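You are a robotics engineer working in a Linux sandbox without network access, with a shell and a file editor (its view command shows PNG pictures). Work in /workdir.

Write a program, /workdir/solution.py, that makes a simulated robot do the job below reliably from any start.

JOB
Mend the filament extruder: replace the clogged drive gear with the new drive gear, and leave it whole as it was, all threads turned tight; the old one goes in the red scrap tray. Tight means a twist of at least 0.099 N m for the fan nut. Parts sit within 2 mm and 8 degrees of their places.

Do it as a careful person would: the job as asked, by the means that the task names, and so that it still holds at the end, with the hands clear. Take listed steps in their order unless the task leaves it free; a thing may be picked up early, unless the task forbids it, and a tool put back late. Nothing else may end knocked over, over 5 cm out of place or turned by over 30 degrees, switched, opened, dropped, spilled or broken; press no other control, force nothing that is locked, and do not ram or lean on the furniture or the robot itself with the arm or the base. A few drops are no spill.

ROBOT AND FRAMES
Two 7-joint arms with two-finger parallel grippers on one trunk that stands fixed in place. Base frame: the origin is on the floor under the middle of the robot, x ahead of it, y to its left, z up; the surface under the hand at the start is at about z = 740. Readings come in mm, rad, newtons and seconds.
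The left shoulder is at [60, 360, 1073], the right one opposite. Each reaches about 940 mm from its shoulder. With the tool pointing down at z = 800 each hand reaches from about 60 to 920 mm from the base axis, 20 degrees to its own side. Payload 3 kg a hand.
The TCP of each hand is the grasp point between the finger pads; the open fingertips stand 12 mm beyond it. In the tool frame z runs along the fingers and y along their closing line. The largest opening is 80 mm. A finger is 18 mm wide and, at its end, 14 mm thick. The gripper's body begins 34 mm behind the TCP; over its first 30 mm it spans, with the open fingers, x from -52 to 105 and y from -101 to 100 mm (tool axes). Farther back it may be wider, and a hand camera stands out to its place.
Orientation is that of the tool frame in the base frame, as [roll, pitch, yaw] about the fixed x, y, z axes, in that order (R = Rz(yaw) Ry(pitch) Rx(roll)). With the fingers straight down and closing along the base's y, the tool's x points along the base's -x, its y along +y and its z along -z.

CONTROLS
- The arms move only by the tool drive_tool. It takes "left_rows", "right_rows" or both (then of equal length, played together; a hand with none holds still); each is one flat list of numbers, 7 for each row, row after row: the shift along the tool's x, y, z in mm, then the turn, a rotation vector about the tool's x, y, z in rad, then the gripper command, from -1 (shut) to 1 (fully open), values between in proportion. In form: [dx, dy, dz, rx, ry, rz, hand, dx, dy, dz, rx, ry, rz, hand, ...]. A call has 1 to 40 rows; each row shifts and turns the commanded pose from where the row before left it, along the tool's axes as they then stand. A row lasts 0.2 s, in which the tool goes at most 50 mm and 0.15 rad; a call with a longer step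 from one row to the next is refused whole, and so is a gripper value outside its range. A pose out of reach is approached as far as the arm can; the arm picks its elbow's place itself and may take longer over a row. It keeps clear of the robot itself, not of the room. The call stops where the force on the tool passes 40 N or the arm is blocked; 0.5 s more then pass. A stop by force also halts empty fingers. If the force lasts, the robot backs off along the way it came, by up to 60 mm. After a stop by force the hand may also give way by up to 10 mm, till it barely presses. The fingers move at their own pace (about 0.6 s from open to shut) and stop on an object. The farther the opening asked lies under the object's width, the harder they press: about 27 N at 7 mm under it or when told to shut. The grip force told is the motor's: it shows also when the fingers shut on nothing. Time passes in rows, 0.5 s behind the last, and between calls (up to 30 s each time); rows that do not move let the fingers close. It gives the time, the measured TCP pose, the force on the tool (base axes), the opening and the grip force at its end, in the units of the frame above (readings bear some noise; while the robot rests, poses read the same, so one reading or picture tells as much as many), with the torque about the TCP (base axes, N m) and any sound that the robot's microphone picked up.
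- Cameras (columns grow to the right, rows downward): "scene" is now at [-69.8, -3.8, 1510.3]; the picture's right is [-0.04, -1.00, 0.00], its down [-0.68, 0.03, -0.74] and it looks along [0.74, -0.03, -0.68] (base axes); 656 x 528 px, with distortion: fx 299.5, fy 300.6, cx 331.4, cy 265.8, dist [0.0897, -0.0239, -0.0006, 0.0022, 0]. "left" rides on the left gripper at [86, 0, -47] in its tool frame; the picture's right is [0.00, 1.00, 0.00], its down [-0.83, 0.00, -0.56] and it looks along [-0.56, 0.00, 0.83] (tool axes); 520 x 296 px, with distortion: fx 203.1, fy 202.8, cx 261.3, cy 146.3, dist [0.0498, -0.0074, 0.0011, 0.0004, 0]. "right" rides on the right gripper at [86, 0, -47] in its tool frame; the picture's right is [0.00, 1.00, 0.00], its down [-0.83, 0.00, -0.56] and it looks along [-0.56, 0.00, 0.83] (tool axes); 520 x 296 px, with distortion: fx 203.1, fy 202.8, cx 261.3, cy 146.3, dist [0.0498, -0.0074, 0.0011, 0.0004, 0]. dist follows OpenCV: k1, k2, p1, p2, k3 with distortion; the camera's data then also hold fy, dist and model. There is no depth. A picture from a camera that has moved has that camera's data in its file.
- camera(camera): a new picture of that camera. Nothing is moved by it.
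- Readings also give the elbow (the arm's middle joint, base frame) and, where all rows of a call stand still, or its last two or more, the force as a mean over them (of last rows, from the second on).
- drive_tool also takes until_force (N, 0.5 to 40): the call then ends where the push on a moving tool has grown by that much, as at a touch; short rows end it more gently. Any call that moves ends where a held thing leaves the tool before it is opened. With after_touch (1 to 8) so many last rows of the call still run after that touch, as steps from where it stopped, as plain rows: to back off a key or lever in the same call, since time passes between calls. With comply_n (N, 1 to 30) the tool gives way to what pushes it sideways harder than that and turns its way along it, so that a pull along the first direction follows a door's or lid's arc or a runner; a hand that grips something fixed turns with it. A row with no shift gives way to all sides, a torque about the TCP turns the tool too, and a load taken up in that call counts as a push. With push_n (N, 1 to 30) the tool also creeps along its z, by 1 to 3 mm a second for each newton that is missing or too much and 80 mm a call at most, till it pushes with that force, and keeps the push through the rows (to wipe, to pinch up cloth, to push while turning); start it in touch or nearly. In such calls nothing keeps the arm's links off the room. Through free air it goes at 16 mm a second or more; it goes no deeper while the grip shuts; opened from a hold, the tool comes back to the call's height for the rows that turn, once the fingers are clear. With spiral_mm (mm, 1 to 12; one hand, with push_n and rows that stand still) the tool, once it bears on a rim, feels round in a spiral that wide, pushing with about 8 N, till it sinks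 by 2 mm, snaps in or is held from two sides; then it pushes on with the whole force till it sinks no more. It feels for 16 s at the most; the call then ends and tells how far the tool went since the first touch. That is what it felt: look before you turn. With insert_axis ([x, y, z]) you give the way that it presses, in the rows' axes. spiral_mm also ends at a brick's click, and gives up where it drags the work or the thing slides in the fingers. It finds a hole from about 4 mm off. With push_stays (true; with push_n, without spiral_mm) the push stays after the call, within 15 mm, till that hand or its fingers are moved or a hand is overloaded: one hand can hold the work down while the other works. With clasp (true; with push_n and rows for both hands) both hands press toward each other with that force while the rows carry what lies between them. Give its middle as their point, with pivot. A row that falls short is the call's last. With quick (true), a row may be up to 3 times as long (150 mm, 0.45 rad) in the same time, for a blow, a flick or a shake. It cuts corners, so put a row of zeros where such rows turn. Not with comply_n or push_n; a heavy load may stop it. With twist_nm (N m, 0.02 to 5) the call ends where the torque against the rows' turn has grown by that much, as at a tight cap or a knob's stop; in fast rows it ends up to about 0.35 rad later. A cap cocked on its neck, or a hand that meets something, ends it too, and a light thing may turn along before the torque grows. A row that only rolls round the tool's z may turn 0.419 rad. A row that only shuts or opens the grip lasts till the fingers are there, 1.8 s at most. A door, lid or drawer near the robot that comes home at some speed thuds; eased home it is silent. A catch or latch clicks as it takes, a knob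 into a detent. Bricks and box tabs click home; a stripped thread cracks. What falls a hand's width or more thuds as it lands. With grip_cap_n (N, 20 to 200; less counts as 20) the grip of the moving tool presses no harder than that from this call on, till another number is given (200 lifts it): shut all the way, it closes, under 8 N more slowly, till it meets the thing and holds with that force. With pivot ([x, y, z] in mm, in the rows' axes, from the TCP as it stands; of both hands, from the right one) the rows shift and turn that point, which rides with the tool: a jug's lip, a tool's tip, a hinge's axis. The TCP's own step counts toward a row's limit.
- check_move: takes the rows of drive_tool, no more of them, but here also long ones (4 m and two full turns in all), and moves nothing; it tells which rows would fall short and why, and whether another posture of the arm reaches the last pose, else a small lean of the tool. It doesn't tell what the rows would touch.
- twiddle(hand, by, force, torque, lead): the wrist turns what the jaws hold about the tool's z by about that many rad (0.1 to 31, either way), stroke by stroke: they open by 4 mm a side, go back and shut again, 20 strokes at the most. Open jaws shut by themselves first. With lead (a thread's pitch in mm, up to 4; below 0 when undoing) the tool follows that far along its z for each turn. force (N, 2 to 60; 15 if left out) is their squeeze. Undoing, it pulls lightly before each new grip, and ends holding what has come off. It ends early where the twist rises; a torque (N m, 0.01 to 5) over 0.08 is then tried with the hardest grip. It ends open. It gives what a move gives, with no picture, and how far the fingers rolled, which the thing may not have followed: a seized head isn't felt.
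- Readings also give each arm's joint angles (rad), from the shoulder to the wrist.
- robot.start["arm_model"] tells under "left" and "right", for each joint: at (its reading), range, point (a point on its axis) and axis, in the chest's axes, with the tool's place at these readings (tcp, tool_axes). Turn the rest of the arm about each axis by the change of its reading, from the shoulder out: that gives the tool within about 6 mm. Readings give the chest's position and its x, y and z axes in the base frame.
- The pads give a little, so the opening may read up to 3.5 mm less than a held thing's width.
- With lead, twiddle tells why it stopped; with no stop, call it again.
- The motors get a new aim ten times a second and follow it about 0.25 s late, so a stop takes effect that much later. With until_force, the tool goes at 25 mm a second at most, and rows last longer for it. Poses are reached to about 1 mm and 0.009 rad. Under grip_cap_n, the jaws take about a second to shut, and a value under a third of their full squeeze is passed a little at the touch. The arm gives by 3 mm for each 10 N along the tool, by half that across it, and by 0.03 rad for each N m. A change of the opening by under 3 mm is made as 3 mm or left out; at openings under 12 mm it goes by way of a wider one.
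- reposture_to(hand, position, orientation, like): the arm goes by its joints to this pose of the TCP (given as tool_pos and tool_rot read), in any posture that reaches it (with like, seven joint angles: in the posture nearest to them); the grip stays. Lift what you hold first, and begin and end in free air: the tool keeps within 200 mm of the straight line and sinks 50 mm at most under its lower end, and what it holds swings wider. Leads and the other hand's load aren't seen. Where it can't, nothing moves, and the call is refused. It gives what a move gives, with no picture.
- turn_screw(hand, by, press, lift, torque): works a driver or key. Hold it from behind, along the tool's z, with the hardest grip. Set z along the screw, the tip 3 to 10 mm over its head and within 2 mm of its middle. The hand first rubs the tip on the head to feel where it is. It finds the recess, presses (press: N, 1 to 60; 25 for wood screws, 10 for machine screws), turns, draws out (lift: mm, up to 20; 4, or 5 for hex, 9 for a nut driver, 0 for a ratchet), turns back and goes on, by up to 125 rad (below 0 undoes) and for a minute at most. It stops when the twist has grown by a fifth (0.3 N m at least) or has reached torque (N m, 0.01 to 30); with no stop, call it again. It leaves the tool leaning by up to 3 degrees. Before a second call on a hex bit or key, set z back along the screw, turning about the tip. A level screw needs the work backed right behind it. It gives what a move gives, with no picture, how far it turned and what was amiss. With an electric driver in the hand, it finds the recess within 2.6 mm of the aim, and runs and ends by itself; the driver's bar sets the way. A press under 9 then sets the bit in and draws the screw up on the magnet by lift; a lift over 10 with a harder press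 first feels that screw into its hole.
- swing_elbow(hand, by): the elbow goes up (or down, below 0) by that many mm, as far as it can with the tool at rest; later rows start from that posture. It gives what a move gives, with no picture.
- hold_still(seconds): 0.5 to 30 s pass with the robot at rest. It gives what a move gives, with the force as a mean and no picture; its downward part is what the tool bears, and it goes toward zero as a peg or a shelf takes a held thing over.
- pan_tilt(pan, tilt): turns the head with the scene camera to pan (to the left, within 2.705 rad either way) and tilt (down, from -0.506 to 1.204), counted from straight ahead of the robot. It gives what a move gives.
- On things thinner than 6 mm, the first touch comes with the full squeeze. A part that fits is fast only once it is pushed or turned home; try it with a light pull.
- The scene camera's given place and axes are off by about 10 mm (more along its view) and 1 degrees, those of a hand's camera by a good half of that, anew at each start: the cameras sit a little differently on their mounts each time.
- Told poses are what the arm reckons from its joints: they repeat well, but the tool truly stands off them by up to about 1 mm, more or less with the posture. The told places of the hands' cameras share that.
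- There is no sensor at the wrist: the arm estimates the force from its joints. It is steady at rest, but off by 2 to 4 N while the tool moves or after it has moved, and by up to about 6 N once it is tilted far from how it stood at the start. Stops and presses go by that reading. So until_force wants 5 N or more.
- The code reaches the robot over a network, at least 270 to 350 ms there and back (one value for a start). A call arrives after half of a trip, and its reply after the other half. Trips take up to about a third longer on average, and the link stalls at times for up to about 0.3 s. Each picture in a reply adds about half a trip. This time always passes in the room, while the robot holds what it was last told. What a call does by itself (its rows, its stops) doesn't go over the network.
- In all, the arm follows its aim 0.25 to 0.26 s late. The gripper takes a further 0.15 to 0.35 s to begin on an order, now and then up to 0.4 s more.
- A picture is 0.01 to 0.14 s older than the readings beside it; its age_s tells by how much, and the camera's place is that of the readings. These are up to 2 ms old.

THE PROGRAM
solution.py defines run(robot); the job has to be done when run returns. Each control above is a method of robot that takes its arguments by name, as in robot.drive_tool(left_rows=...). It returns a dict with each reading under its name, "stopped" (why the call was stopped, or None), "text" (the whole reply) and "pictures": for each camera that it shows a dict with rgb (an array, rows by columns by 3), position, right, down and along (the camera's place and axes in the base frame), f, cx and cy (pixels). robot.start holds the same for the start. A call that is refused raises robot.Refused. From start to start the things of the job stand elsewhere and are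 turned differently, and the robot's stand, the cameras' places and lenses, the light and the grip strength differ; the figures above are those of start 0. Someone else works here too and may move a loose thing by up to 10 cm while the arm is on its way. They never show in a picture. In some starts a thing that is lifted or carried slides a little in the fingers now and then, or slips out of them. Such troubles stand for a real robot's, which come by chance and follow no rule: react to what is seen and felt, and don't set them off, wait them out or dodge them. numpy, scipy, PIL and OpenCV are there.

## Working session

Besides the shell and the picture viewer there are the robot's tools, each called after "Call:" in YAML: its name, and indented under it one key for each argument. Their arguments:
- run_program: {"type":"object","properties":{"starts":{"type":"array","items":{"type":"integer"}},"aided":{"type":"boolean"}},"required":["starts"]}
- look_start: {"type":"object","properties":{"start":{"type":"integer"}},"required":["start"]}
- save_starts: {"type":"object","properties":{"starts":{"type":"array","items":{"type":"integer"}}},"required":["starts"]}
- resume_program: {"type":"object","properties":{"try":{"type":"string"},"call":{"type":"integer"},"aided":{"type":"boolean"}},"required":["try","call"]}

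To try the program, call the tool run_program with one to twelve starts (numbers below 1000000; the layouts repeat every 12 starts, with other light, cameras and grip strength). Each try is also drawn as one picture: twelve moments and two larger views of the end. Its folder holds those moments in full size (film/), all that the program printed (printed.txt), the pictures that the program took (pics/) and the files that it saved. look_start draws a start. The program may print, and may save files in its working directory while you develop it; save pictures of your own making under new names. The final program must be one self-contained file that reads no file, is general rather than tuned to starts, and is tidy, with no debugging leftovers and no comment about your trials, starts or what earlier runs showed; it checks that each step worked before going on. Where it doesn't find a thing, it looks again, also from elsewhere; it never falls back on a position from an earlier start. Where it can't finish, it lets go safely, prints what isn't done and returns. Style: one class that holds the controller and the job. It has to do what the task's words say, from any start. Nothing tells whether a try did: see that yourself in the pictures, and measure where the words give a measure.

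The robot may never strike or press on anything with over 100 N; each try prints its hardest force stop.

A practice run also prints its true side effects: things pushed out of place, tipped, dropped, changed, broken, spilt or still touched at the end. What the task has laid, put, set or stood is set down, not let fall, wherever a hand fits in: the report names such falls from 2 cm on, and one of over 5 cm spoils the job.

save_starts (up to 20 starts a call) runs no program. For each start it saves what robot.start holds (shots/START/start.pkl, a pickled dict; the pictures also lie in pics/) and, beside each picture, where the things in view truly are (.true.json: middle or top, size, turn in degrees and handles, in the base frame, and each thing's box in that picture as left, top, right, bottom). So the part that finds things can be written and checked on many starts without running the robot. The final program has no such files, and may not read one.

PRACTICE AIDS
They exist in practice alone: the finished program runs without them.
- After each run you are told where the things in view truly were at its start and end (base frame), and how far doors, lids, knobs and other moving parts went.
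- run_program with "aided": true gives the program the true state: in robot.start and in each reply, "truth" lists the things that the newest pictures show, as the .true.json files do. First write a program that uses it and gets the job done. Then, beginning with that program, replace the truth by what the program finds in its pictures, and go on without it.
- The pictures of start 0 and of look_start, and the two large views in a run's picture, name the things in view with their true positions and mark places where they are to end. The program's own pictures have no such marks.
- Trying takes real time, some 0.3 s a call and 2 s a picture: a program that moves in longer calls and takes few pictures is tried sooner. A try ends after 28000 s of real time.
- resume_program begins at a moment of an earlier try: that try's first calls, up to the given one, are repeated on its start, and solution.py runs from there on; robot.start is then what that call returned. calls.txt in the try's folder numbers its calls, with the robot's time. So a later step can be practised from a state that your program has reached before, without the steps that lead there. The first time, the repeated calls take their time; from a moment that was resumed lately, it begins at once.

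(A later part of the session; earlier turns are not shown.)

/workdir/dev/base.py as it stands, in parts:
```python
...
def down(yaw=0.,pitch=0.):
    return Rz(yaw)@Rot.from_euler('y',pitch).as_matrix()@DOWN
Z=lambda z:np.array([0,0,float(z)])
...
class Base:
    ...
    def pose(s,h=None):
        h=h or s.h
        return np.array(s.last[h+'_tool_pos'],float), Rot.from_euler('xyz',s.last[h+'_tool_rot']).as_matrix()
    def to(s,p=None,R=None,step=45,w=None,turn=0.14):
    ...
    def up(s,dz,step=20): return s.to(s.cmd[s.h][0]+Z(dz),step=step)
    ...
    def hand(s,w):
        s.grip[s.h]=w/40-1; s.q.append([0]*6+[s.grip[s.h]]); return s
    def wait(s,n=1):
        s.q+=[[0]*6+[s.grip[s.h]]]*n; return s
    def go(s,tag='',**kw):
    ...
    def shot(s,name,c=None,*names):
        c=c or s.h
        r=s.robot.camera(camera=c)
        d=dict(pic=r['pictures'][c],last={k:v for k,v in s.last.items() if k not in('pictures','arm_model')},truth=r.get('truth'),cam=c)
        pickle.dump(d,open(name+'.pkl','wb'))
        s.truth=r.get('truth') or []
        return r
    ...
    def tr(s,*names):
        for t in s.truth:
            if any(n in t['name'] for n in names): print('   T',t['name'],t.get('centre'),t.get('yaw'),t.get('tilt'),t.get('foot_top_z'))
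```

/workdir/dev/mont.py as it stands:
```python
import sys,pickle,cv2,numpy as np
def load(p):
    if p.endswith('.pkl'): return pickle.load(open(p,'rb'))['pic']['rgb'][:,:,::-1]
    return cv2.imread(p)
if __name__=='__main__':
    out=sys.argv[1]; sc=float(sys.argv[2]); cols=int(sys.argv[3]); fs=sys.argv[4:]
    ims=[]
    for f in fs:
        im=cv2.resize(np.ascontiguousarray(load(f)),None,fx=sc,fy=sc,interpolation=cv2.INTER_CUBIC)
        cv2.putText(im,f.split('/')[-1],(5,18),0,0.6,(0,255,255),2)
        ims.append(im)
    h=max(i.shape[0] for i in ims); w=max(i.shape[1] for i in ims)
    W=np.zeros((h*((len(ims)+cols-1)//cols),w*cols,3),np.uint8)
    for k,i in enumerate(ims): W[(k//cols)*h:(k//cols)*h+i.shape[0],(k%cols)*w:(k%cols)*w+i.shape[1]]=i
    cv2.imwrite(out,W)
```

```bash
cd /workdir; cat runs/006_start1/log.txt | sed -e 's/ T \[[^]]*\]//' | cut -c1-150 | grep -v '^ t \|^over\|^rel' | sed -n '7,200p'; grep dz runs/006_start7/log.txt; tail -4 runs/006_start7/log.txt
```

```text
stroke0 t 24.8 p [749.7, 46.4, 861.8] e [0.4 1.1 0.2] [-1.  1.  5.] F [-2.3, -1.1, 3.0] gap 14.9 gf 44.1 q7 1.796
stroke1 t 32.7 p [749.8, 46.6, 861.4] e [ 0.5  1.3 -0.8] [ 2. -2.  4.] F [-1.6, -0.8, -1.4] gap 14.9 gf 44.0 q7 1.787
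stroke2 t 40.5 p [749.5, 46.1, 862.0] e [ 0.2  0.8 -0.8] [-2.  2.  7.] F [-1.6, -1.0, 3.0] gap 14.9 gf 43.5 q7 1.796
stroke3 t 48.6 p [749.9, 45.5, 862.1] e [ 0.6  0.2 -1.3] [-0. -1.  9.] F [-0.5, 0.7, 2.1] gap 14.9 gf 44.2 q7 1.805
stroke4 t 56.7 p [749.8, 46.3, 861.4] e [ 0.5  1.  -2.6] [ 2. -2.  2.] F [-2.3, -0.1, 0.4] gap 14.6 gf 44.3 q7 1.789
pull t 58.0 p [749.8, 46.3, 861.4] e [ 0.5  1.  -5.6] [ 3. -1. -2.] F [-0.5, -0.6, -5.8] gap 14.6 gf 43.8 q7 1.785
   resync
dz 0.0 df -6.2
stroke5 t 66.2 p [749.8, 45.9, 862.2] e [ 0.  -0.4  3.2] [-7.  2.  8.] F [-0.5, 0.0, 2.9] gap 14.9 gf 43.9 q7 1.792
pull t 67.5 p [749.8, 45.9, 862.3] e [ 0.  -0.4  0.3] [-6.  2.  1.] F [0.9, -0.8, -4.0] gap 14.9 gf 44.3 q7 1.787
dz 0.09999999999990905 df -6.9
stroke6 t 75.6 p [749.8, 46.3, 861.9] e [0.  0.  2.3] [-5. -0.  7.] F [-1.8, -1.1, 3.6] gap 15.1 gf 43.8 q7 1.794
pull t 76.9 p [749.8, 46.6, 863.7] e [0.  0.3 1.1] [-5.  1.  6.] F [-0.9, -0.2, 0.2] gap 15.1 gf 43.9 q7 1.792
dz 1.8000000000000682 df -3.4
stroke7 t 85.2 p [749.9, 46.6, 861.1] e [0.1 0.3 0.9] [-6.  0.  4.] F [-1.2, -0.8, -1.1] gap 14.9 gf 44.0 q7 1.792
pull t 86.6 p [749.7, 46.0, 864.0] e [-0.1 -0.3  0.8] [-3.  1.  4.] F [0.6, -0.9, -1.5] gap 14.9 gf 44.2 q7 1.794
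dz 2.8999999999999773 df -0.3999999999999999
lift t 88.5 p [750.0, 46.0, 874.1] e [ 0.2 -0.3  0.9] [-3.  1.  4.] F [0.7, -0.8, -1.5] gap 14.9 gf 43.8 q7 1.794
   T fan nut [781.0, 15.0, 853.0] -90.0 0 [847.0, 860.0]
   T fan nut [750.0, 45.0, 870.0] -135.0 0 [864.0, 877.0]
lifted t 90.2 p [749.9, 46.1, 901.3] e [ 0.1 -0.2  1.3] [-1.  0.  4.] F [-1.4, 0.4, -1.9] gap 14.9 gf 44.0 q7 1.796
touch t 96.9 p [693.7, 158.4, 761.8] e [-1.1 -1.4  0.8] [1. 4. 7.] F [-0.9, 0.3, 1.0] gap 14.9 gf 44.0 q7 0.407
   T fan nut [781.0, 15.0, 853.0] -90.0 0 [847.0, 860.0]
   T fan nut [693.0, 158.0, 754.0] 145.0 0 [748.0, 761.0]
at t 106.8 p [779.8, 13.6, 861.6] e [-0.5 -0.7  0.6] [-1.  1.  6.] F [-0.8, 0.5, 1.5] gap 25.9 gf 0.1 q7 -3.375
stroke0 t 111.1 p [780.4, 14.1, 862.6] e [ 0.1 -0.2  1. ] [-0. -2.  9.] F [-2.9, 0.9, 2.9] gap 14.9 gf 44.1 q7 1.847
stroke1 t 119.1 p [780.1, 13.7, 862.5] e [-0.2 -0.6  0.3] [0. 0. 5.] F [-0.2, 0.0, 2.6] gap 14.9 gf 44.1 q7 1.854
stroke2 t 127.0 p [780.1, 13.4, 862.9] e [-0.2 -0.9  0.1] [-1.  4.  6.] F [-1.7, 0.4, 3.0] gap 14.9 gf 43.9 q7 1.847
stroke3 t 135.1 p [780.0, 13.9, 862.6] e [-0.3 -0.4 -0.8] [ 2. -1. -0.] F [-1.7, 0.9, 2.7] gap 14.9 gf 44.2 q7 1.847
stroke4 t 143.1 p [779.9, 13.8, 862.5] e [-0.4 -0.5 -1.5] [-2. -0.  4.] F [-0.2, 0.2, 2.7] gap 14.6 gf 43.8 q7 1.843
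pull t 144.4 p [779.8, 13.9, 862.6] e [-0.5 -0.4 -4.4] [ 0.  0. -0.] F [0.8, -0.4, -3.4] gap 14.6 gf 44.2 q7 1.84
   resync
dz 0.10000000000002274 df -6.1
stroke5 t 152.7 p [779.9, 13.7, 862.4] e [ 0.1 -0.2  2.2] [ 2. -0.  2.] F [-2.0, 0.5, 1.2] gap 14.9 gf 44.0 q7 1.845
pull t 154.0 p [779.8, 13.7, 862.4] e [ 0.  -0.2 -0.8] [ 2. -0. -2.] F [-0.8, -0.1, -4.6] gap 14.9 gf 43.7 q7 1.841
dz 0.0 df -5.8
stroke6 t 162.5 p [779.7, 13.6, 862.5] e [-0.1 -0.3  1.7] [-1. -4.  0.] F [-1.1, 0.1, 2.1] gap 15.1 gf 43.8 q7 1.848
pull t 163.7 p [779.8, 13.6, 864.1] e [ 0.  -0.3  0.3] [-2. -2. -2.] F [-0.5, 0.5, -0.2] gap 15.1 gf 44.0 q7 1.845
dz 1.6000000000000227 df -2.3000000000000003
stroke7 t 172.0 p [780.1, 13.5, 861.6] e [ 0.3 -0.4  0.2] [-5. -0.  4.] F [-0.5, 0.9, 1.0] gap 14.9 gf 44.2 q7 1.85
pull t 173.3 p [779.8, 13.8, 864.4] e [ 0.  -0.1 -0. ] [-5. -0.  4.] F [-1.7, -0.3, 0.9] gap 14.9 gf 43.9 q7 1.85
dz 2.7999999999999545 df -0.09999999999999998
lift t 175.1 p [780.0, 13.6, 875.1] e [ 0.2 -0.3  0.7] [-5. -0.  4.] F [-0.5, 0.8, -0.6] gap 14.9 gf 43.9 q7 1.85
   T fan nut [780.0, 14.0, 871.0] -134.0 0 [864.0, 877.0]
   T fan nut [693.0, 158.0, 754.0] 145.0 0 [748.0, 761.0]
lifted t 176.9 p [779.9, 13.8, 900.0] e [ 0.1 -0.1  0. ] [-5. -0.  4.] F [-1.1, -0.3, -1.6] gap 14.9 gf 43.6 q7 1.85
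touch t 183.6 p [693.9, 204.5, 761.2] e [-0.9 -0.3  0.2] [-2.  5.  9.] F [-0.5, 1.6, 0.6] gap 14.9 gf 44.3 q7 0.396
   T fan nut [694.0, 204.0, 754.0] 146.0 0 [748.0, 761.0]
   T fan nut [693.0, 158.0, 754.0] 145.0 0 [748.0, 761.0]
s0 t 190.0 p [734.7, 29.1, 890.5] e [-0.1 -0.7  0.5] [-2.  2.  0.] F [0.4, -0.6, 0.1] gap 51.8 gf 0.0 q7 0.565
s1 t 192.8 p [751.0, 44.2, 879.8] e [ 0.1  0.1 -0.2] [-0.  0.  5.] F [-1.9, -0.6, 0.3] gap 51.8 gf 0.1 q7 -0.211
at t 195.9 p [764.8, 29.5, 854.7] e [ 0.  -0.3 -0.3] [-5.  2.  4.] F [-1.3, 0.4, 0.7] gap 51.8 gf 0.1 q7 0.529
grip t 198.5 p [764.9, 29.6, 854.9] e [ 0.1 -0.2 -0.1] [-5.  2.  4.] F [-1.2, 0.6, 0.6] gap 38.6 gf 44.2 q7 0.527
lifted t 201.4 p [764.7, 29.4, 900.4] e [-0.1 -0.4  0.4] [-5.  2.  4.] F [1.0, -0.4, -1.0] gap 38.6 gf 44.3 q7 0.524
   resync
touch t 206.4 p [803.6, 126.4, 792.3] e [3.5 0.5 6.7] [-24.   1.   6.] F [-1.8, 2.8, 4.5] gap 38.6 gf 43.9 q7 0.319
   >> stopped in row 3 (left hand): the force on the tool passed its limit at 42 N (the readings are from after the stop); the commanded pose is now t
   resync
   T fan guard [803.0, 124.0, 750.0] -90.0 0 [748.0, 753.0]
guard_gone t 213.2 p [733.6, 27.3, 887.4] e [-1.2 -2.5 -2.6] [16. -5.  4.] F [0.2, -0.7, -0.8] gap 51.6 gf 0.2 q7 0.578
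at t 215.6 p [764.2, 28.0, 841.8] e [-0.6 -1.8 -3.2] [16.  2.  2.] F [-1.6, -0.6, 1.2] gap 51.6 gf 0.1 q7 0.539
grip t 217.8 p [763.8, 28.7, 842.0] e [-1.  -1.1 -3. ] [16.  2.  2.] F [-1.3, 0.7, 1.4] gap 39.2 gf 43.9 q7 0.539
lifted t 220.8 p [763.9, 27.3, 897.2] e [-0.9 -2.5 -2.8] [16.  2.  2.] F [0.3, 0.3, -1.4] gap 39.2 gf 43.9 q7 0.532
touch t 226.2 p [793.8, 194.4, 760.6] e [-1.  -0.4  0.6] [14.  2.  2.] F [-0.7, 0.5, 1.9] gap 39.2 gf 43.8 q7 0.339
   T cooling fan [794.0, 195.0, 753.0] -90.0 0 [748.0, 758.0]
   T fan guard [803.0, 124.0, 750.0] -90.0 0 [748.0, 753.0]
   T fan nut [695.0, 204.0, 754.0] 146.0 0 [748.0, 761.0]
   T fan nut [693.0, 158.0, 754.0] 145.0 0 [748.0, 761.0]
fan_gone t 232.6 p [733.8, 27.2, 887.5] e [-1.  -2.6 -2.5] [14.  2.  2.] F [-0.8, -0.1, -0.5] gap 52.1 gf 0.1 q7 0.579
at t 235.0 p [748.5, 43.7, 833.8] e [-0.8 -1.6 -1.2] [13. -2.  2.] F [-2.6, -0.7, 4.4] gap 24.0 gf 0.2 q7 0.552
grip t 237.1 p [749.2, 44.5, 834.1] e [-0.1 -0.8 -0.9] [18. -5.  2.] F [-0.9, -1.1, 3.6] gap 11.1 gf 44.1 q7 0.555
lifted t 240.2 p [748.3, 42.9, 897.4] e [-1.  -2.4 -2.6] [20. -2.  2.] F [-1.0, 0.6, 0.1] gap 10.8 gf 43.9 q7 0.546
touch t 245.6 p [738.2, 219.9, 760.4] e [-1.6  0.1  0.4] [18.  2.  2.] F [-1.3, -0.5, 0.5] gap 10.8 gf 43.7 q7 0.365
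   T nylon spacer [779.0, 14.0, 827.0] -90.0 0 [822.0, 832.0]
   T nylon spacer [738.0, 220.0, 753.0] -92.0 0 [748.0, 758.0]
at t 252.7 p [778.9, 12.4, 833.7] e [-1.4 -1.9 -1.3] [18.  2.  2.] F [-0.9, 0.1, 3.0] gap 24.0 gf 0.1 q7 0.522
grip t 254.7 p [779.1, 12.9, 833.9] e [-1.2 -1.4 -1.1] [18.  2.  2.] F [-0.3, 0.4, 3.3] gap 11.1 gf 44.5 q7 0.522
lifted t 257.8 p [779.8, 12.1, 897.7] e [-0.5 -2.2 -2.3] [18.  2.  2.] F [-0.3, -0.3, -0.4] gap 11.1 gf 43.9 q7 0.517
touch t 263.8 p [738.6, 264.9, 761.7] e [-1.2  0.1  1.7] [18.  2.  2.] F [-1.0, 0.6, -0.2] gap 11.1 gf 44.4 q7 0.286
   T nylon spacer [739.0, 265.0, 753.0] -91.0 0 [748.0, 758.0]
   T nylon spacer [738.0, 220.0, 753.0] -92.0 0 [748.0, 758.0]
h0 t 270.5 p [733.2, 27.8, 878.2] e [-1.6 -2.  -1.8] [20. -1.  2.] F [-1.1, -0.3, 0.6] gap 52.1 gf 0.0 q7 0.578
h1 t 273.3 p [749.0, 42.2, 878.1] e [-1.9 -1.9 -1.9] [19. -3.  0.] F [-0.7, 0.2, 0.7] gap 52.1 gf 0.0 q7 -0.206
h2 t 276.1 p [763.3, 48.0, 878.1] e [-1.5 -1.8 -1.9] [17.  2. -1.] F [-0.8, 0.1, -0.3] gap 52.1 gf 0.2 q7 -0.965
at t 282.3 p [763.6, 28.6, 823.2] e [-1.2 -1.2 -1.3] [18. -0. -0.] F [-0.8, -0.1, 0.8] gap 52.1 gf 0.0 q7 0.541
grip t 284.9 p [763.6, 28.7, 823.2] e [-1.2 -1.1 -1.3] [18.  2. -0.] F [-0.8, 0.0, 0.8] gap 39.2 gf 43.6 q7 0.543
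lifted t 288.2 p [763.6, 27.9, 898.0] e [-1.2 -1.9 -2. ] [18.  2. -0.] F [0.6, 0.5, -0.2] gap 39.2 gf 43.7 q7 0.534
touch t 294.0 p [793.0, 259.6, 762.5] e [-1.8 -0.2  2. ] [18. -0. -0.] F [-0.9, 1.2, 0.4] gap 39.2 gf 44.2 q7 0.262
   T heat sink [794.0, 260.0, 753.0] -90.0 0 [748.0, 759.0]
g0 t 300.7 p [733.2, 27.6, 878.9] e [-1.6 -2.2 -1.1] [18.  2. -0.] F [-0.6, 0.9, 0.4] gap 52.1 gf 0.1 q7 0.581
g1 t 303.5 p [756.6, 34.9, 868.2] e [-1.2 -2.1 -1.8] [19.  1.  0.] F [-2.3, -0.4, -0.2] gap 52.1 gf 0.1 q7 -0.208
g3 t 306.3 p [763.7, 38.0, 868.8] e [-1.1 -1.8 -1.2] [19. -0.  0.] F [-1.0, -0.6, -0.5] gap 52.1 gf 0.1 q7 -0.953
g4 t 309.1 p [770.8, 35.4, 868.9] e [-1.1 -1.4 -1.1] [16. -1.  0.] F [-1.8, 0.1, 0.2] gap 52.1 gf 0.0 q7 -1.712
g2 t 314.1 p [763.1, 27.8, 868.5] e [-1.7 -2.  -1.5] [13. -4. -1.] F [0.0, -0.5, -0.3] gap 52.1 gf 0.0 q7 0.543
g5 t 317.0 p [763.3, 27.7, 868.6] e [-1.5 -2.1 -1.4] [17. -2.  4.] F [-2.0, 0.2, -0.6] gap 22.1 gf 0.1 q7 1.299
   >> stopped in row 3 (left hand): the force on the tool passed its limit at 48 N (the readings are from after the stop); the commanded pose is now t
   resync
gear t 321.0 p [765.9, 27.7, 866.1] e [ 1.1 -2.1 58.1] [0. 0. 0.] F [-2.3, 0.7, 1.9] gap 22.4 gf 0.3 q7 1.3
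   >> stopped in row 3 (left hand): the force on the tool changed by as much as was asked; the commanded pose now lies on the row's line, as far along
   resync
dz 0.10000000000002274 df -6.9
dz 0.0 df -7.1
dz 0.0 df -7.0
dz 2.800000000000068 df -0.3
dz 0.0 df -3.3
dz 0.0 df -6.8
dz 0.0 df -7.0
dz 2.8999999999999773 df -1.9
   resync
gear t 312.4 p [716.0, 29.1, 866.9] e [ 1.2 -0.7 58.9] [-1. -1.  1.] F [1.3, 1.5, 3.2] T [-0.1, 0.01, 0.2] gap 22.6 gf 0.5 q7 1.218
   >> stopped in row 3 (left hand): the force on the tool changed by as much as was asked; the commanded pose now lies on the row's line, as far along as the tool got
   resync
```

```bash
cd /workdir; R=runs/006_start7; python3 dev/mont.py pics/m1.png 1.25 3 $R/{s0,s1,guard_gone,fan_gone,h0,h1,g0,g1,g3,g4,g5,g6}.pkl;  python3 dev/mont.py pics/m2.png 1.25 3 $R/{nutA_over,nutB_down,guard_over,guard_down,fan_over,fan_down,spaA_over,spaB_rel,spaB_down,heat_over,heat_down,heat_grip}.pkl
```

```text
(no output)
```

View /workdir/pics/m1.png

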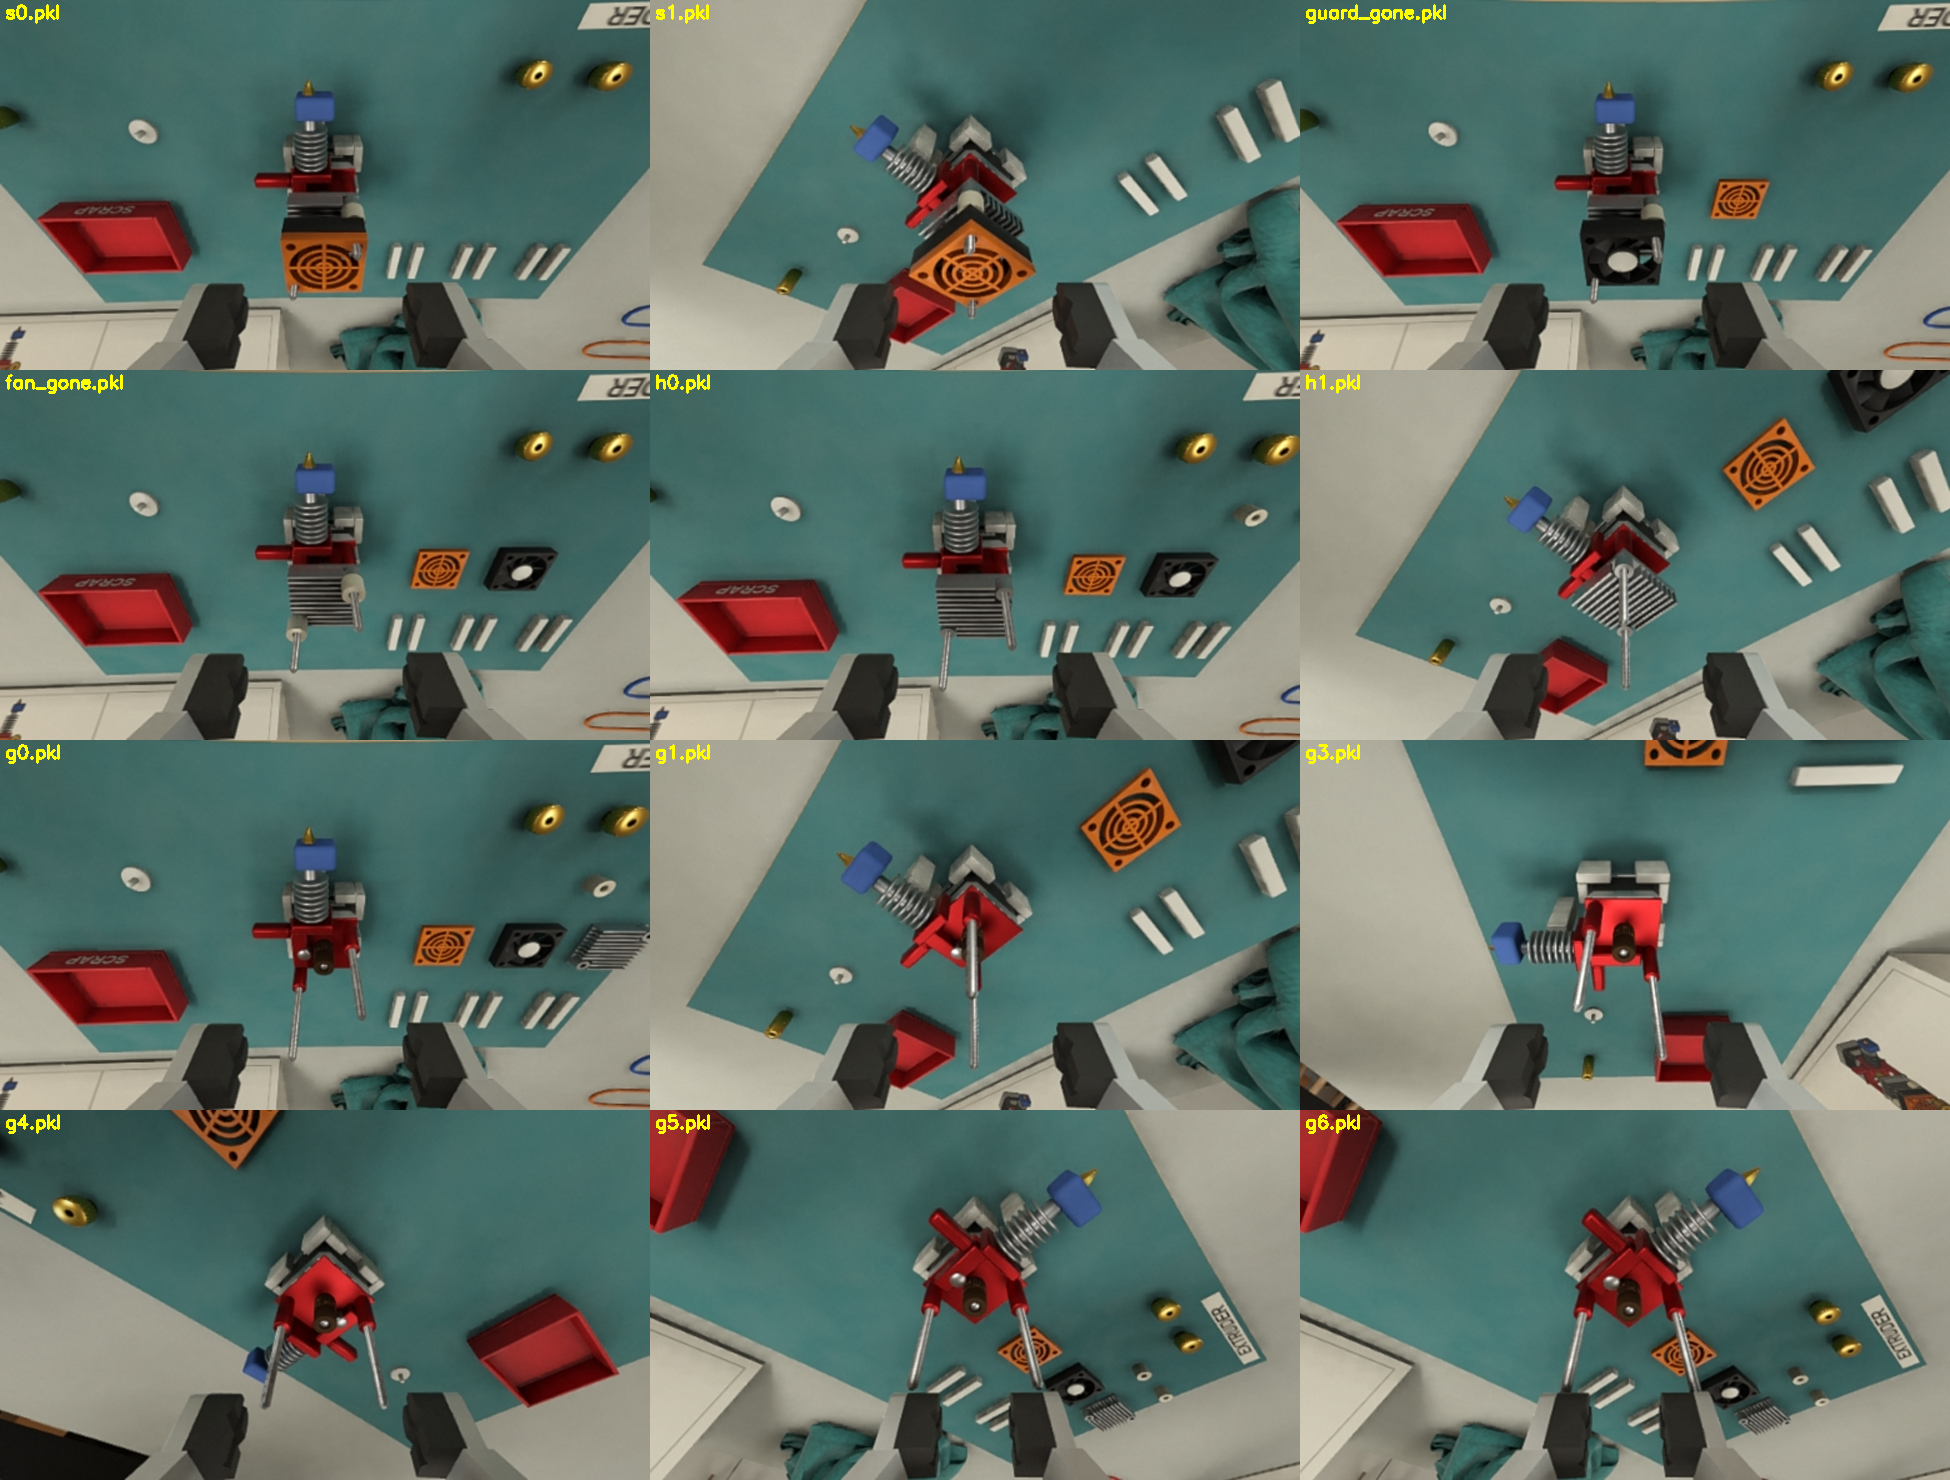

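View /workdir/pics/m2.png

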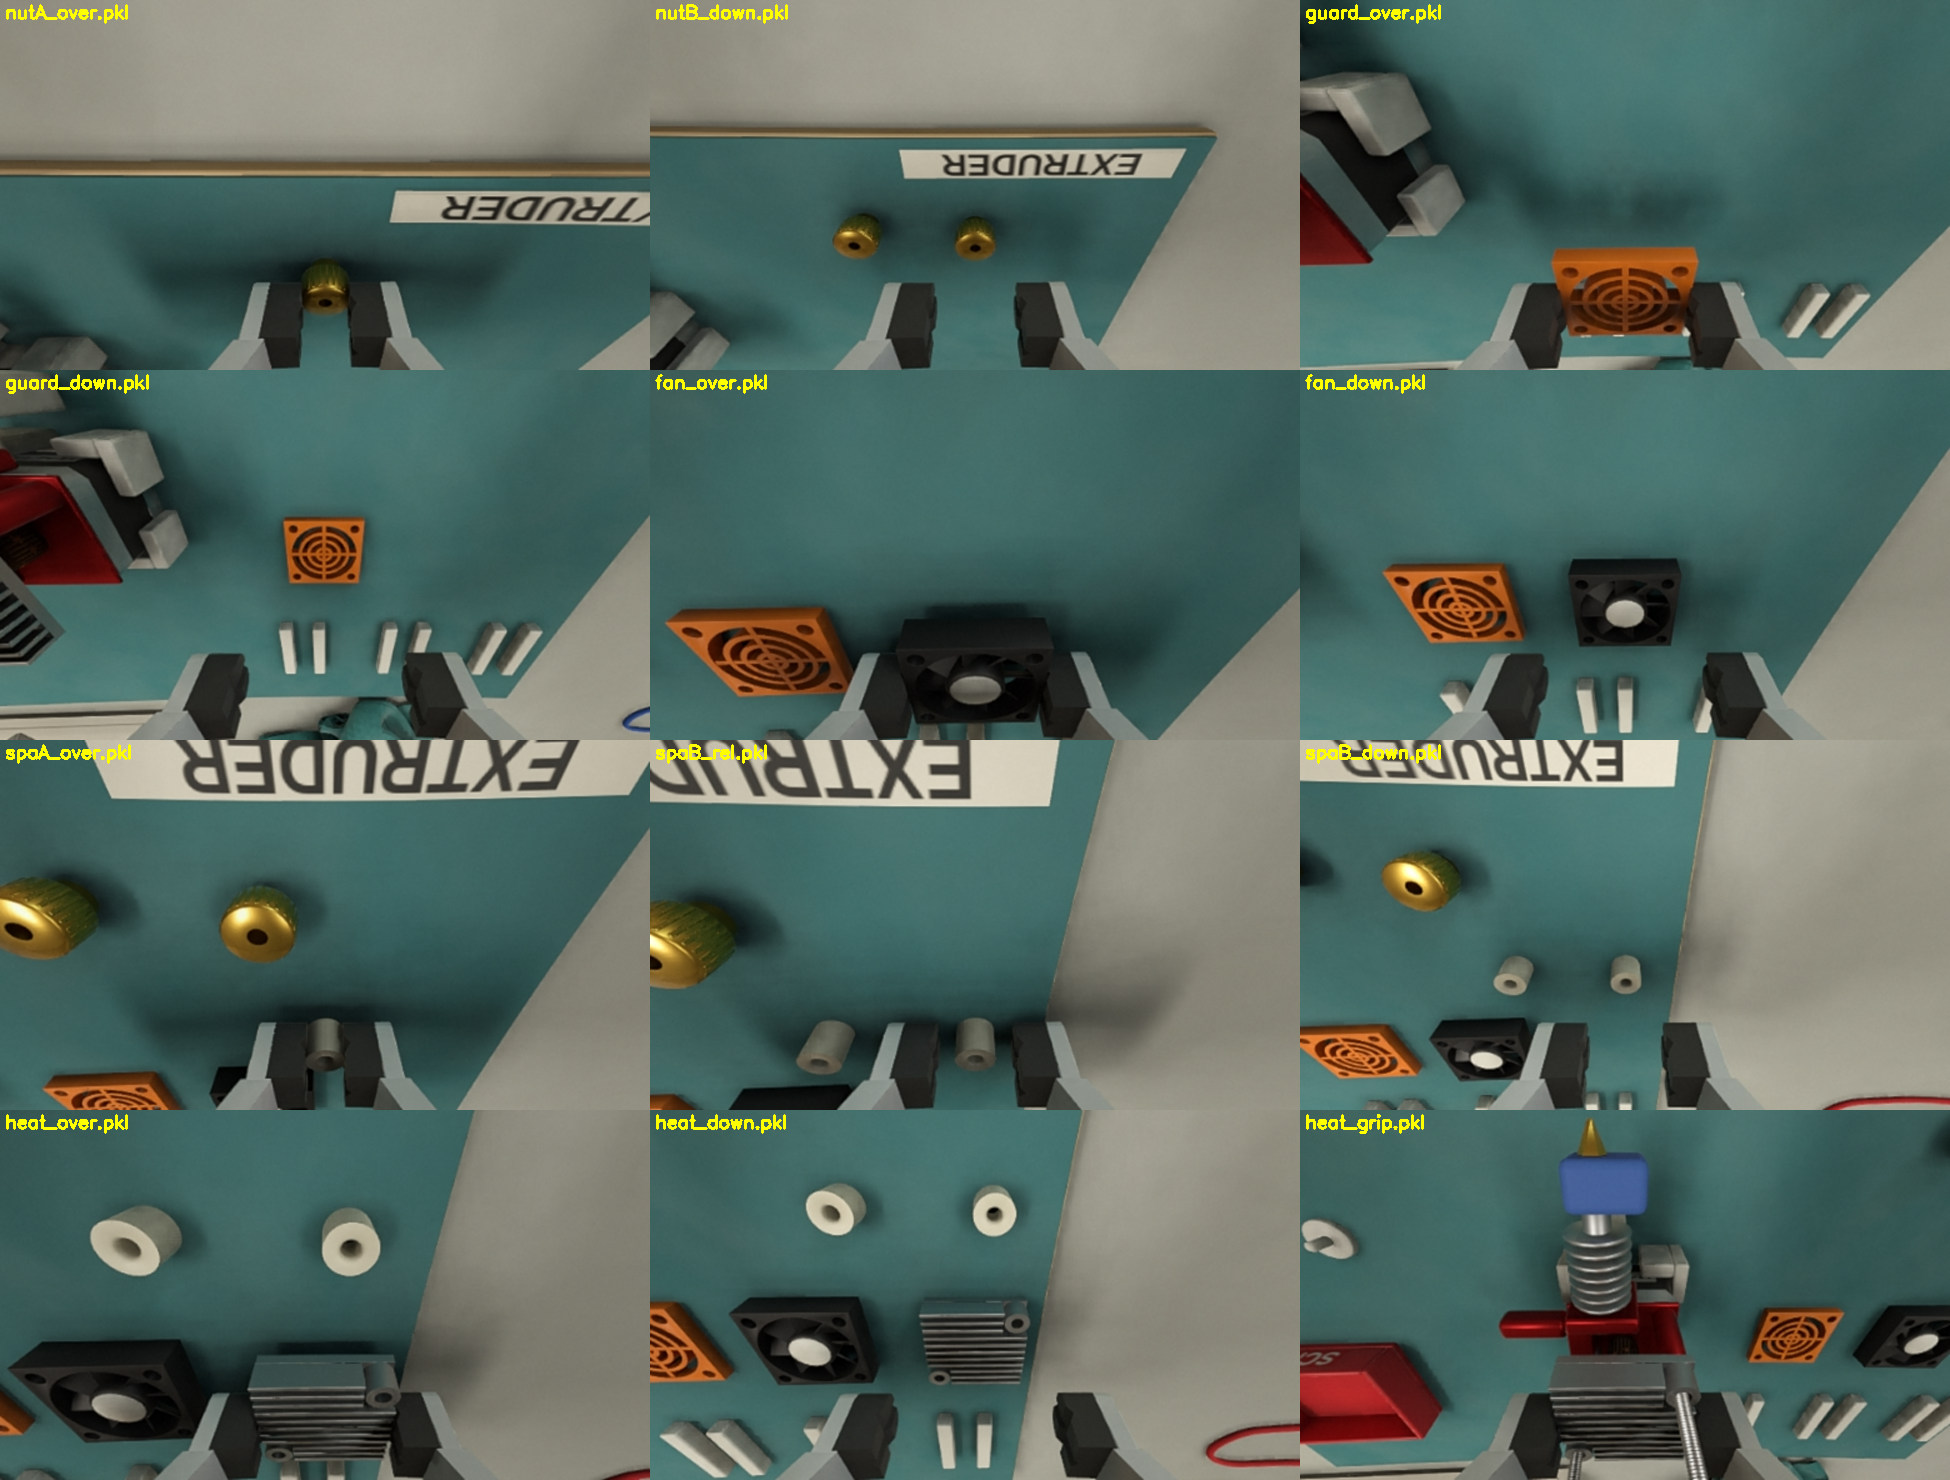

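```bash
cd /workdir; tail -12 runs/006_start7/calls.txt; cat > dev/exp5.py <<'E'
def run(robot):
    b=Base(robot)
    C=np.array([714.0,29.0,0])
    def fix(tag='fix'):
        p,R=b.cmd['left']; b.cmd['left']=b.pose(); b.to(p,R).wait().go(tag)
    b.to(C+Z(880),down(0),w=20).to(C+Z(880),down(-0.785)).wait().go('above'); fix()
    b.to(C+Z(850),step=10).wait().go('850'); b.shot('g6')
    b.to(C+Z(826),step=6).wait().go('826'); b.shot('g7')
    b.h='right'; b.to([600,-150,950],down(0.785)).to(C+[-70,-70,840],down(0.785,-0.9)).go(); b.shot('r0'); b.h='left'
    for z in (822,820,818,816,814,812):
        b.to(C+Z(z),step=2).wait().go(str(z))
        if b.last['left_contact_force'][2]>7: break
    b.shot('g8'); b.shot('r1','right')
    b.hand(0).go('grip'); b.shot('g9'); b.shot('r2','right')
    for i in range(4):
        b.up(3,step=1.5).wait().go('pull')
        if b.last['left_contact_force'][2]<-12: break
    b.shot('g10'); b.tr('clog'); b.shot('r3','right')
    b.to(C+Z(880),step=5).go('lift',until_force=10); b.shot('g11'); b.tr('clog'); b.shot('r4','right')
E
cat dev/base.py dev/exp5.py > solution.py
```

```text
144 298.2 s drive_tool
145 298.5 s camera
146 300.9 s drive_tool
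147 301.2 s camera
148 305.7 s drive_tool
149 306.1 s camera
150 308.4 s drive_tool
151 308.8 s camera
152 310.6 s drive_tool
153 310.9 s camera
154 312.4 s drive_tool
155 312.7 s camera
```

Call:
resume_program:
  try: "006_start7"
  call: 150
  aided: true

```text
start 7: the program ran to its end; ended at 342 s after 27 calls; force stops 1, the hardest at 43 N; side effects: ext worn is still touched; picture: runs/007_start7/film.png
truly, at the start (base frame, mm): new drive gear middle [674.0, -184.0, 758.0], turned -147.0 degrees; heat sink middle [715.0, 30.0, 816.0], turned -90.0 degrees; nylon spacer middle [699.0, 45.0, 827.0], turned -90.0 degrees; cooling fan middle [715.0, 30.0, 837.0], turned -90.0 degrees; fan guard middle [715.0, 30.0, 844.0], turned -90.0 degrees; fan nut middle [730.0, 14.0, 853.0], turned -90.0 degrees; fan nut middle [699.0, 45.0, 853.0], turned -90.0 degrees; red scrap tray top [785.0, -150.0, 752.0], turned -90.0 degrees; extruder motor middle [690.0, 19.0, 801.0], turned -90.0 degrees
truly, at the end (base frame, mm): new drive gear middle [673.0, -184.0, 758.0], turned -147.0 degrees; heat sink middle [744.0, 260.0, 753.0], turned -90.0 degrees; nylon spacer middle [689.0, 266.0, 753.0], turned -83.0 degrees; nylon spacer middle [689.0, 220.0, 753.0], turned -90.0 degrees; cooling fan middle [743.0, 195.0, 753.0], turned -90.0 degrees; fan guard middle [745.0, 129.0, 750.0], turned -90.0 degrees; fan nut middle [645.0, 206.0, 754.0], turned 144.0 degrees; fan nut middle [643.0, 160.0, 754.0], turned 147.0 degrees; clogged drive gear middle [713.0, 29.0, 861.0], turned -93.0 degrees; red scrap tray top [784.0, -151.0, 752.0], turned -90.0 degrees; extruder motor middle [689.0, 18.0, 801.0], turned -90.0 degrees; teal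 kit board middle [753.0, 29.0, 762.0], turned -90.0 degrees; scrap tray middle [784.0, -151.0, 759.0], turned -90.0 degrees; band t-shirt middle [1026.0, 150.0, 775.0], its own corners (two of the hem, then the upper outer ends) [[945.0, 155.0, 742.0], [1021.0, 173.0, 741.0], [1042.0, 52.0, 741.0], [965.0, 223.0, 743.0]], the middle of its top edge [1118.0, 98.0, 742.0], 17% lying open; extruder leaflet middle [1026.0, -238.0, 873.0], turned -91.0 degrees
```

```bash
cd /workdir; R=$(ls -d runs/* | tail -1); cat $R/log.txt | cut -c1-170; python3 dev/mont.py pics/m1.png 1.25 3 $R/{g7,g9,g11,r0,r2,r4}.pkl
```

```text
above t 311.9 p [713.8, 28.7, 880.2] e [-0.2 -0.3  0.2] [ 3.  0. -6.] F [0.1, -0.9, 0.1] T [0.17, -0.08, 0.04] gap 19.4 gf 0.2 q7 -0.234
fix t 313.1 p [713.7, 28.6, 879.2] e [-0.3 -0.4 -0.8] [3. 0. 5.] F [-0.1, 0.1, -0.1] T [0.03, -0.15, 0.1] gap 19.4 gf 0.0 q7 -0.225
850 t 314.7 p [713.9, 29.0, 849.2] e [-0.1  0.  -0.8] [3. 0. 5.] F [0.2, 0.0, 1.1] T [0.12, -0.28, 0.19] gap 19.4 gf 0.1 q7 -0.222
826 t 317.0 p [714.1, 29.3, 825.3] e [ 0.1  0.3 -0.7] [3. 0. 5.] F [-0.3, 3.5, 2.6] T [-0.34, -0.24, 0.11] gap 19.4 gf 0.0 q7 -0.22
 t 320.9 p [643.6, -42.1, 840.0] e [-0.4 -1.1  0. ] [-6. -1.  2.] F [-0.5, -3.4, 5.2] T [-0.11, 0.13, 0.28] gap 79.9 gf 0.1 q7 -0.901
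822 t 322.8 p [714.6, 29.2, 821.5] e [ 0.6  0.2 -0.5] [0. 3. 4.] F [1.3, 1.8, 2.4] T [-0.14, 0.14, 0.19] gap 19.4 gf 0.1 q7 -0.223
820 t 324.0 p [714.5, 29.4, 819.7] e [ 0.5  0.4 -0.3] [0. 3. 4.] F [1.7, 1.4, 2.3] T [-0.09, 0.17, 0.12] gap 19.4 gf 0.1 q7 -0.223
818 t 325.3 p [714.5, 28.9, 817.8] e [ 0.5 -0.1 -0.2] [-4.  4.  3.] F [2.0, 3.7, 4.1] T [-0.34, 0.23, -0.02] gap 19.4 gf 0.0 q7 -0.225
816 t 326.5 p [714.4, 28.7, 816.4] e [ 0.4 -0.3  0.4] [-5.  5.  3.] F [0.9, 3.3, 4.6] T [-0.31, 0.24, -0.02] gap 19.4 gf 0.4 q7 -0.227
814 t 327.7 p [714.5, 28.7, 816.3] e [ 0.5 -0.3  2.3] [-3.  9.  5.] F [0.0, 3.9, 8.1] T [-0.3, 0.38, 0.03] gap 19.7 gf 0.7 q7 -0.227
grip t 330.1 p [714.8, 28.5, 816.2] e [ 0.8 -0.5  2.2] [-5.  2.  4.] F [1.7, 2.3, 7.5] T [-0.12, 0.37, 0.08] gap 11.3 gf 26.0 q7 -0.223
pull t 332.5 p [714.5, 28.8, 816.2] e [ 0.5 -0.2 -0.8] [-5.  3.  6.] F [4.9, 0.9, 1.9] T [-0.17, 0.26, 0.14] gap 11.3 gf 26.3 q7 -0.222
pull t 333.9 p [714.7, 28.8, 817.7] e [ 0.7 -0.2 -2.3] [-3.  3.  6.] F [4.6, -0.1, -1.9] T [-0.09, 0.3, 0.09] gap 11.3 gf 25.7 q7 -0.222
pull t 335.3 p [714.7, 28.9, 821.9] e [ 0.7 -0.1 -1.1] [-1.  1.  5.] F [2.5, 1.4, -2.4] T [-0.15, 0.11, 0.04] gap 11.3 gf 26.3 q7 -0.222
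pull t 336.7 p [714.6, 28.8, 825.1] e [ 0.6 -0.2 -0.9] [-1.  1.  5.] F [1.9, 1.1, -0.2] T [-0.05, 0.14, 0.09] gap 11.3 gf 26.2 q7 -0.222
   T clogged drive gear [714.0, 30.0, 807.0] -93.0 0 [797.0, 818.0]
lift t 340.7 p [714.1, 28.5, 879.5] e [ 0.1 -0.5 -0.5] [-0. -3.  5.] F [1.1, 1.5, 0.4] T [-0.17, -0.27, -0.06] gap 11.3 gf 25.9 q7 -0.227
   T clogged drive gear [713.0, 29.0, 861.0] -93.0 2 [851.0, 872.0]
```

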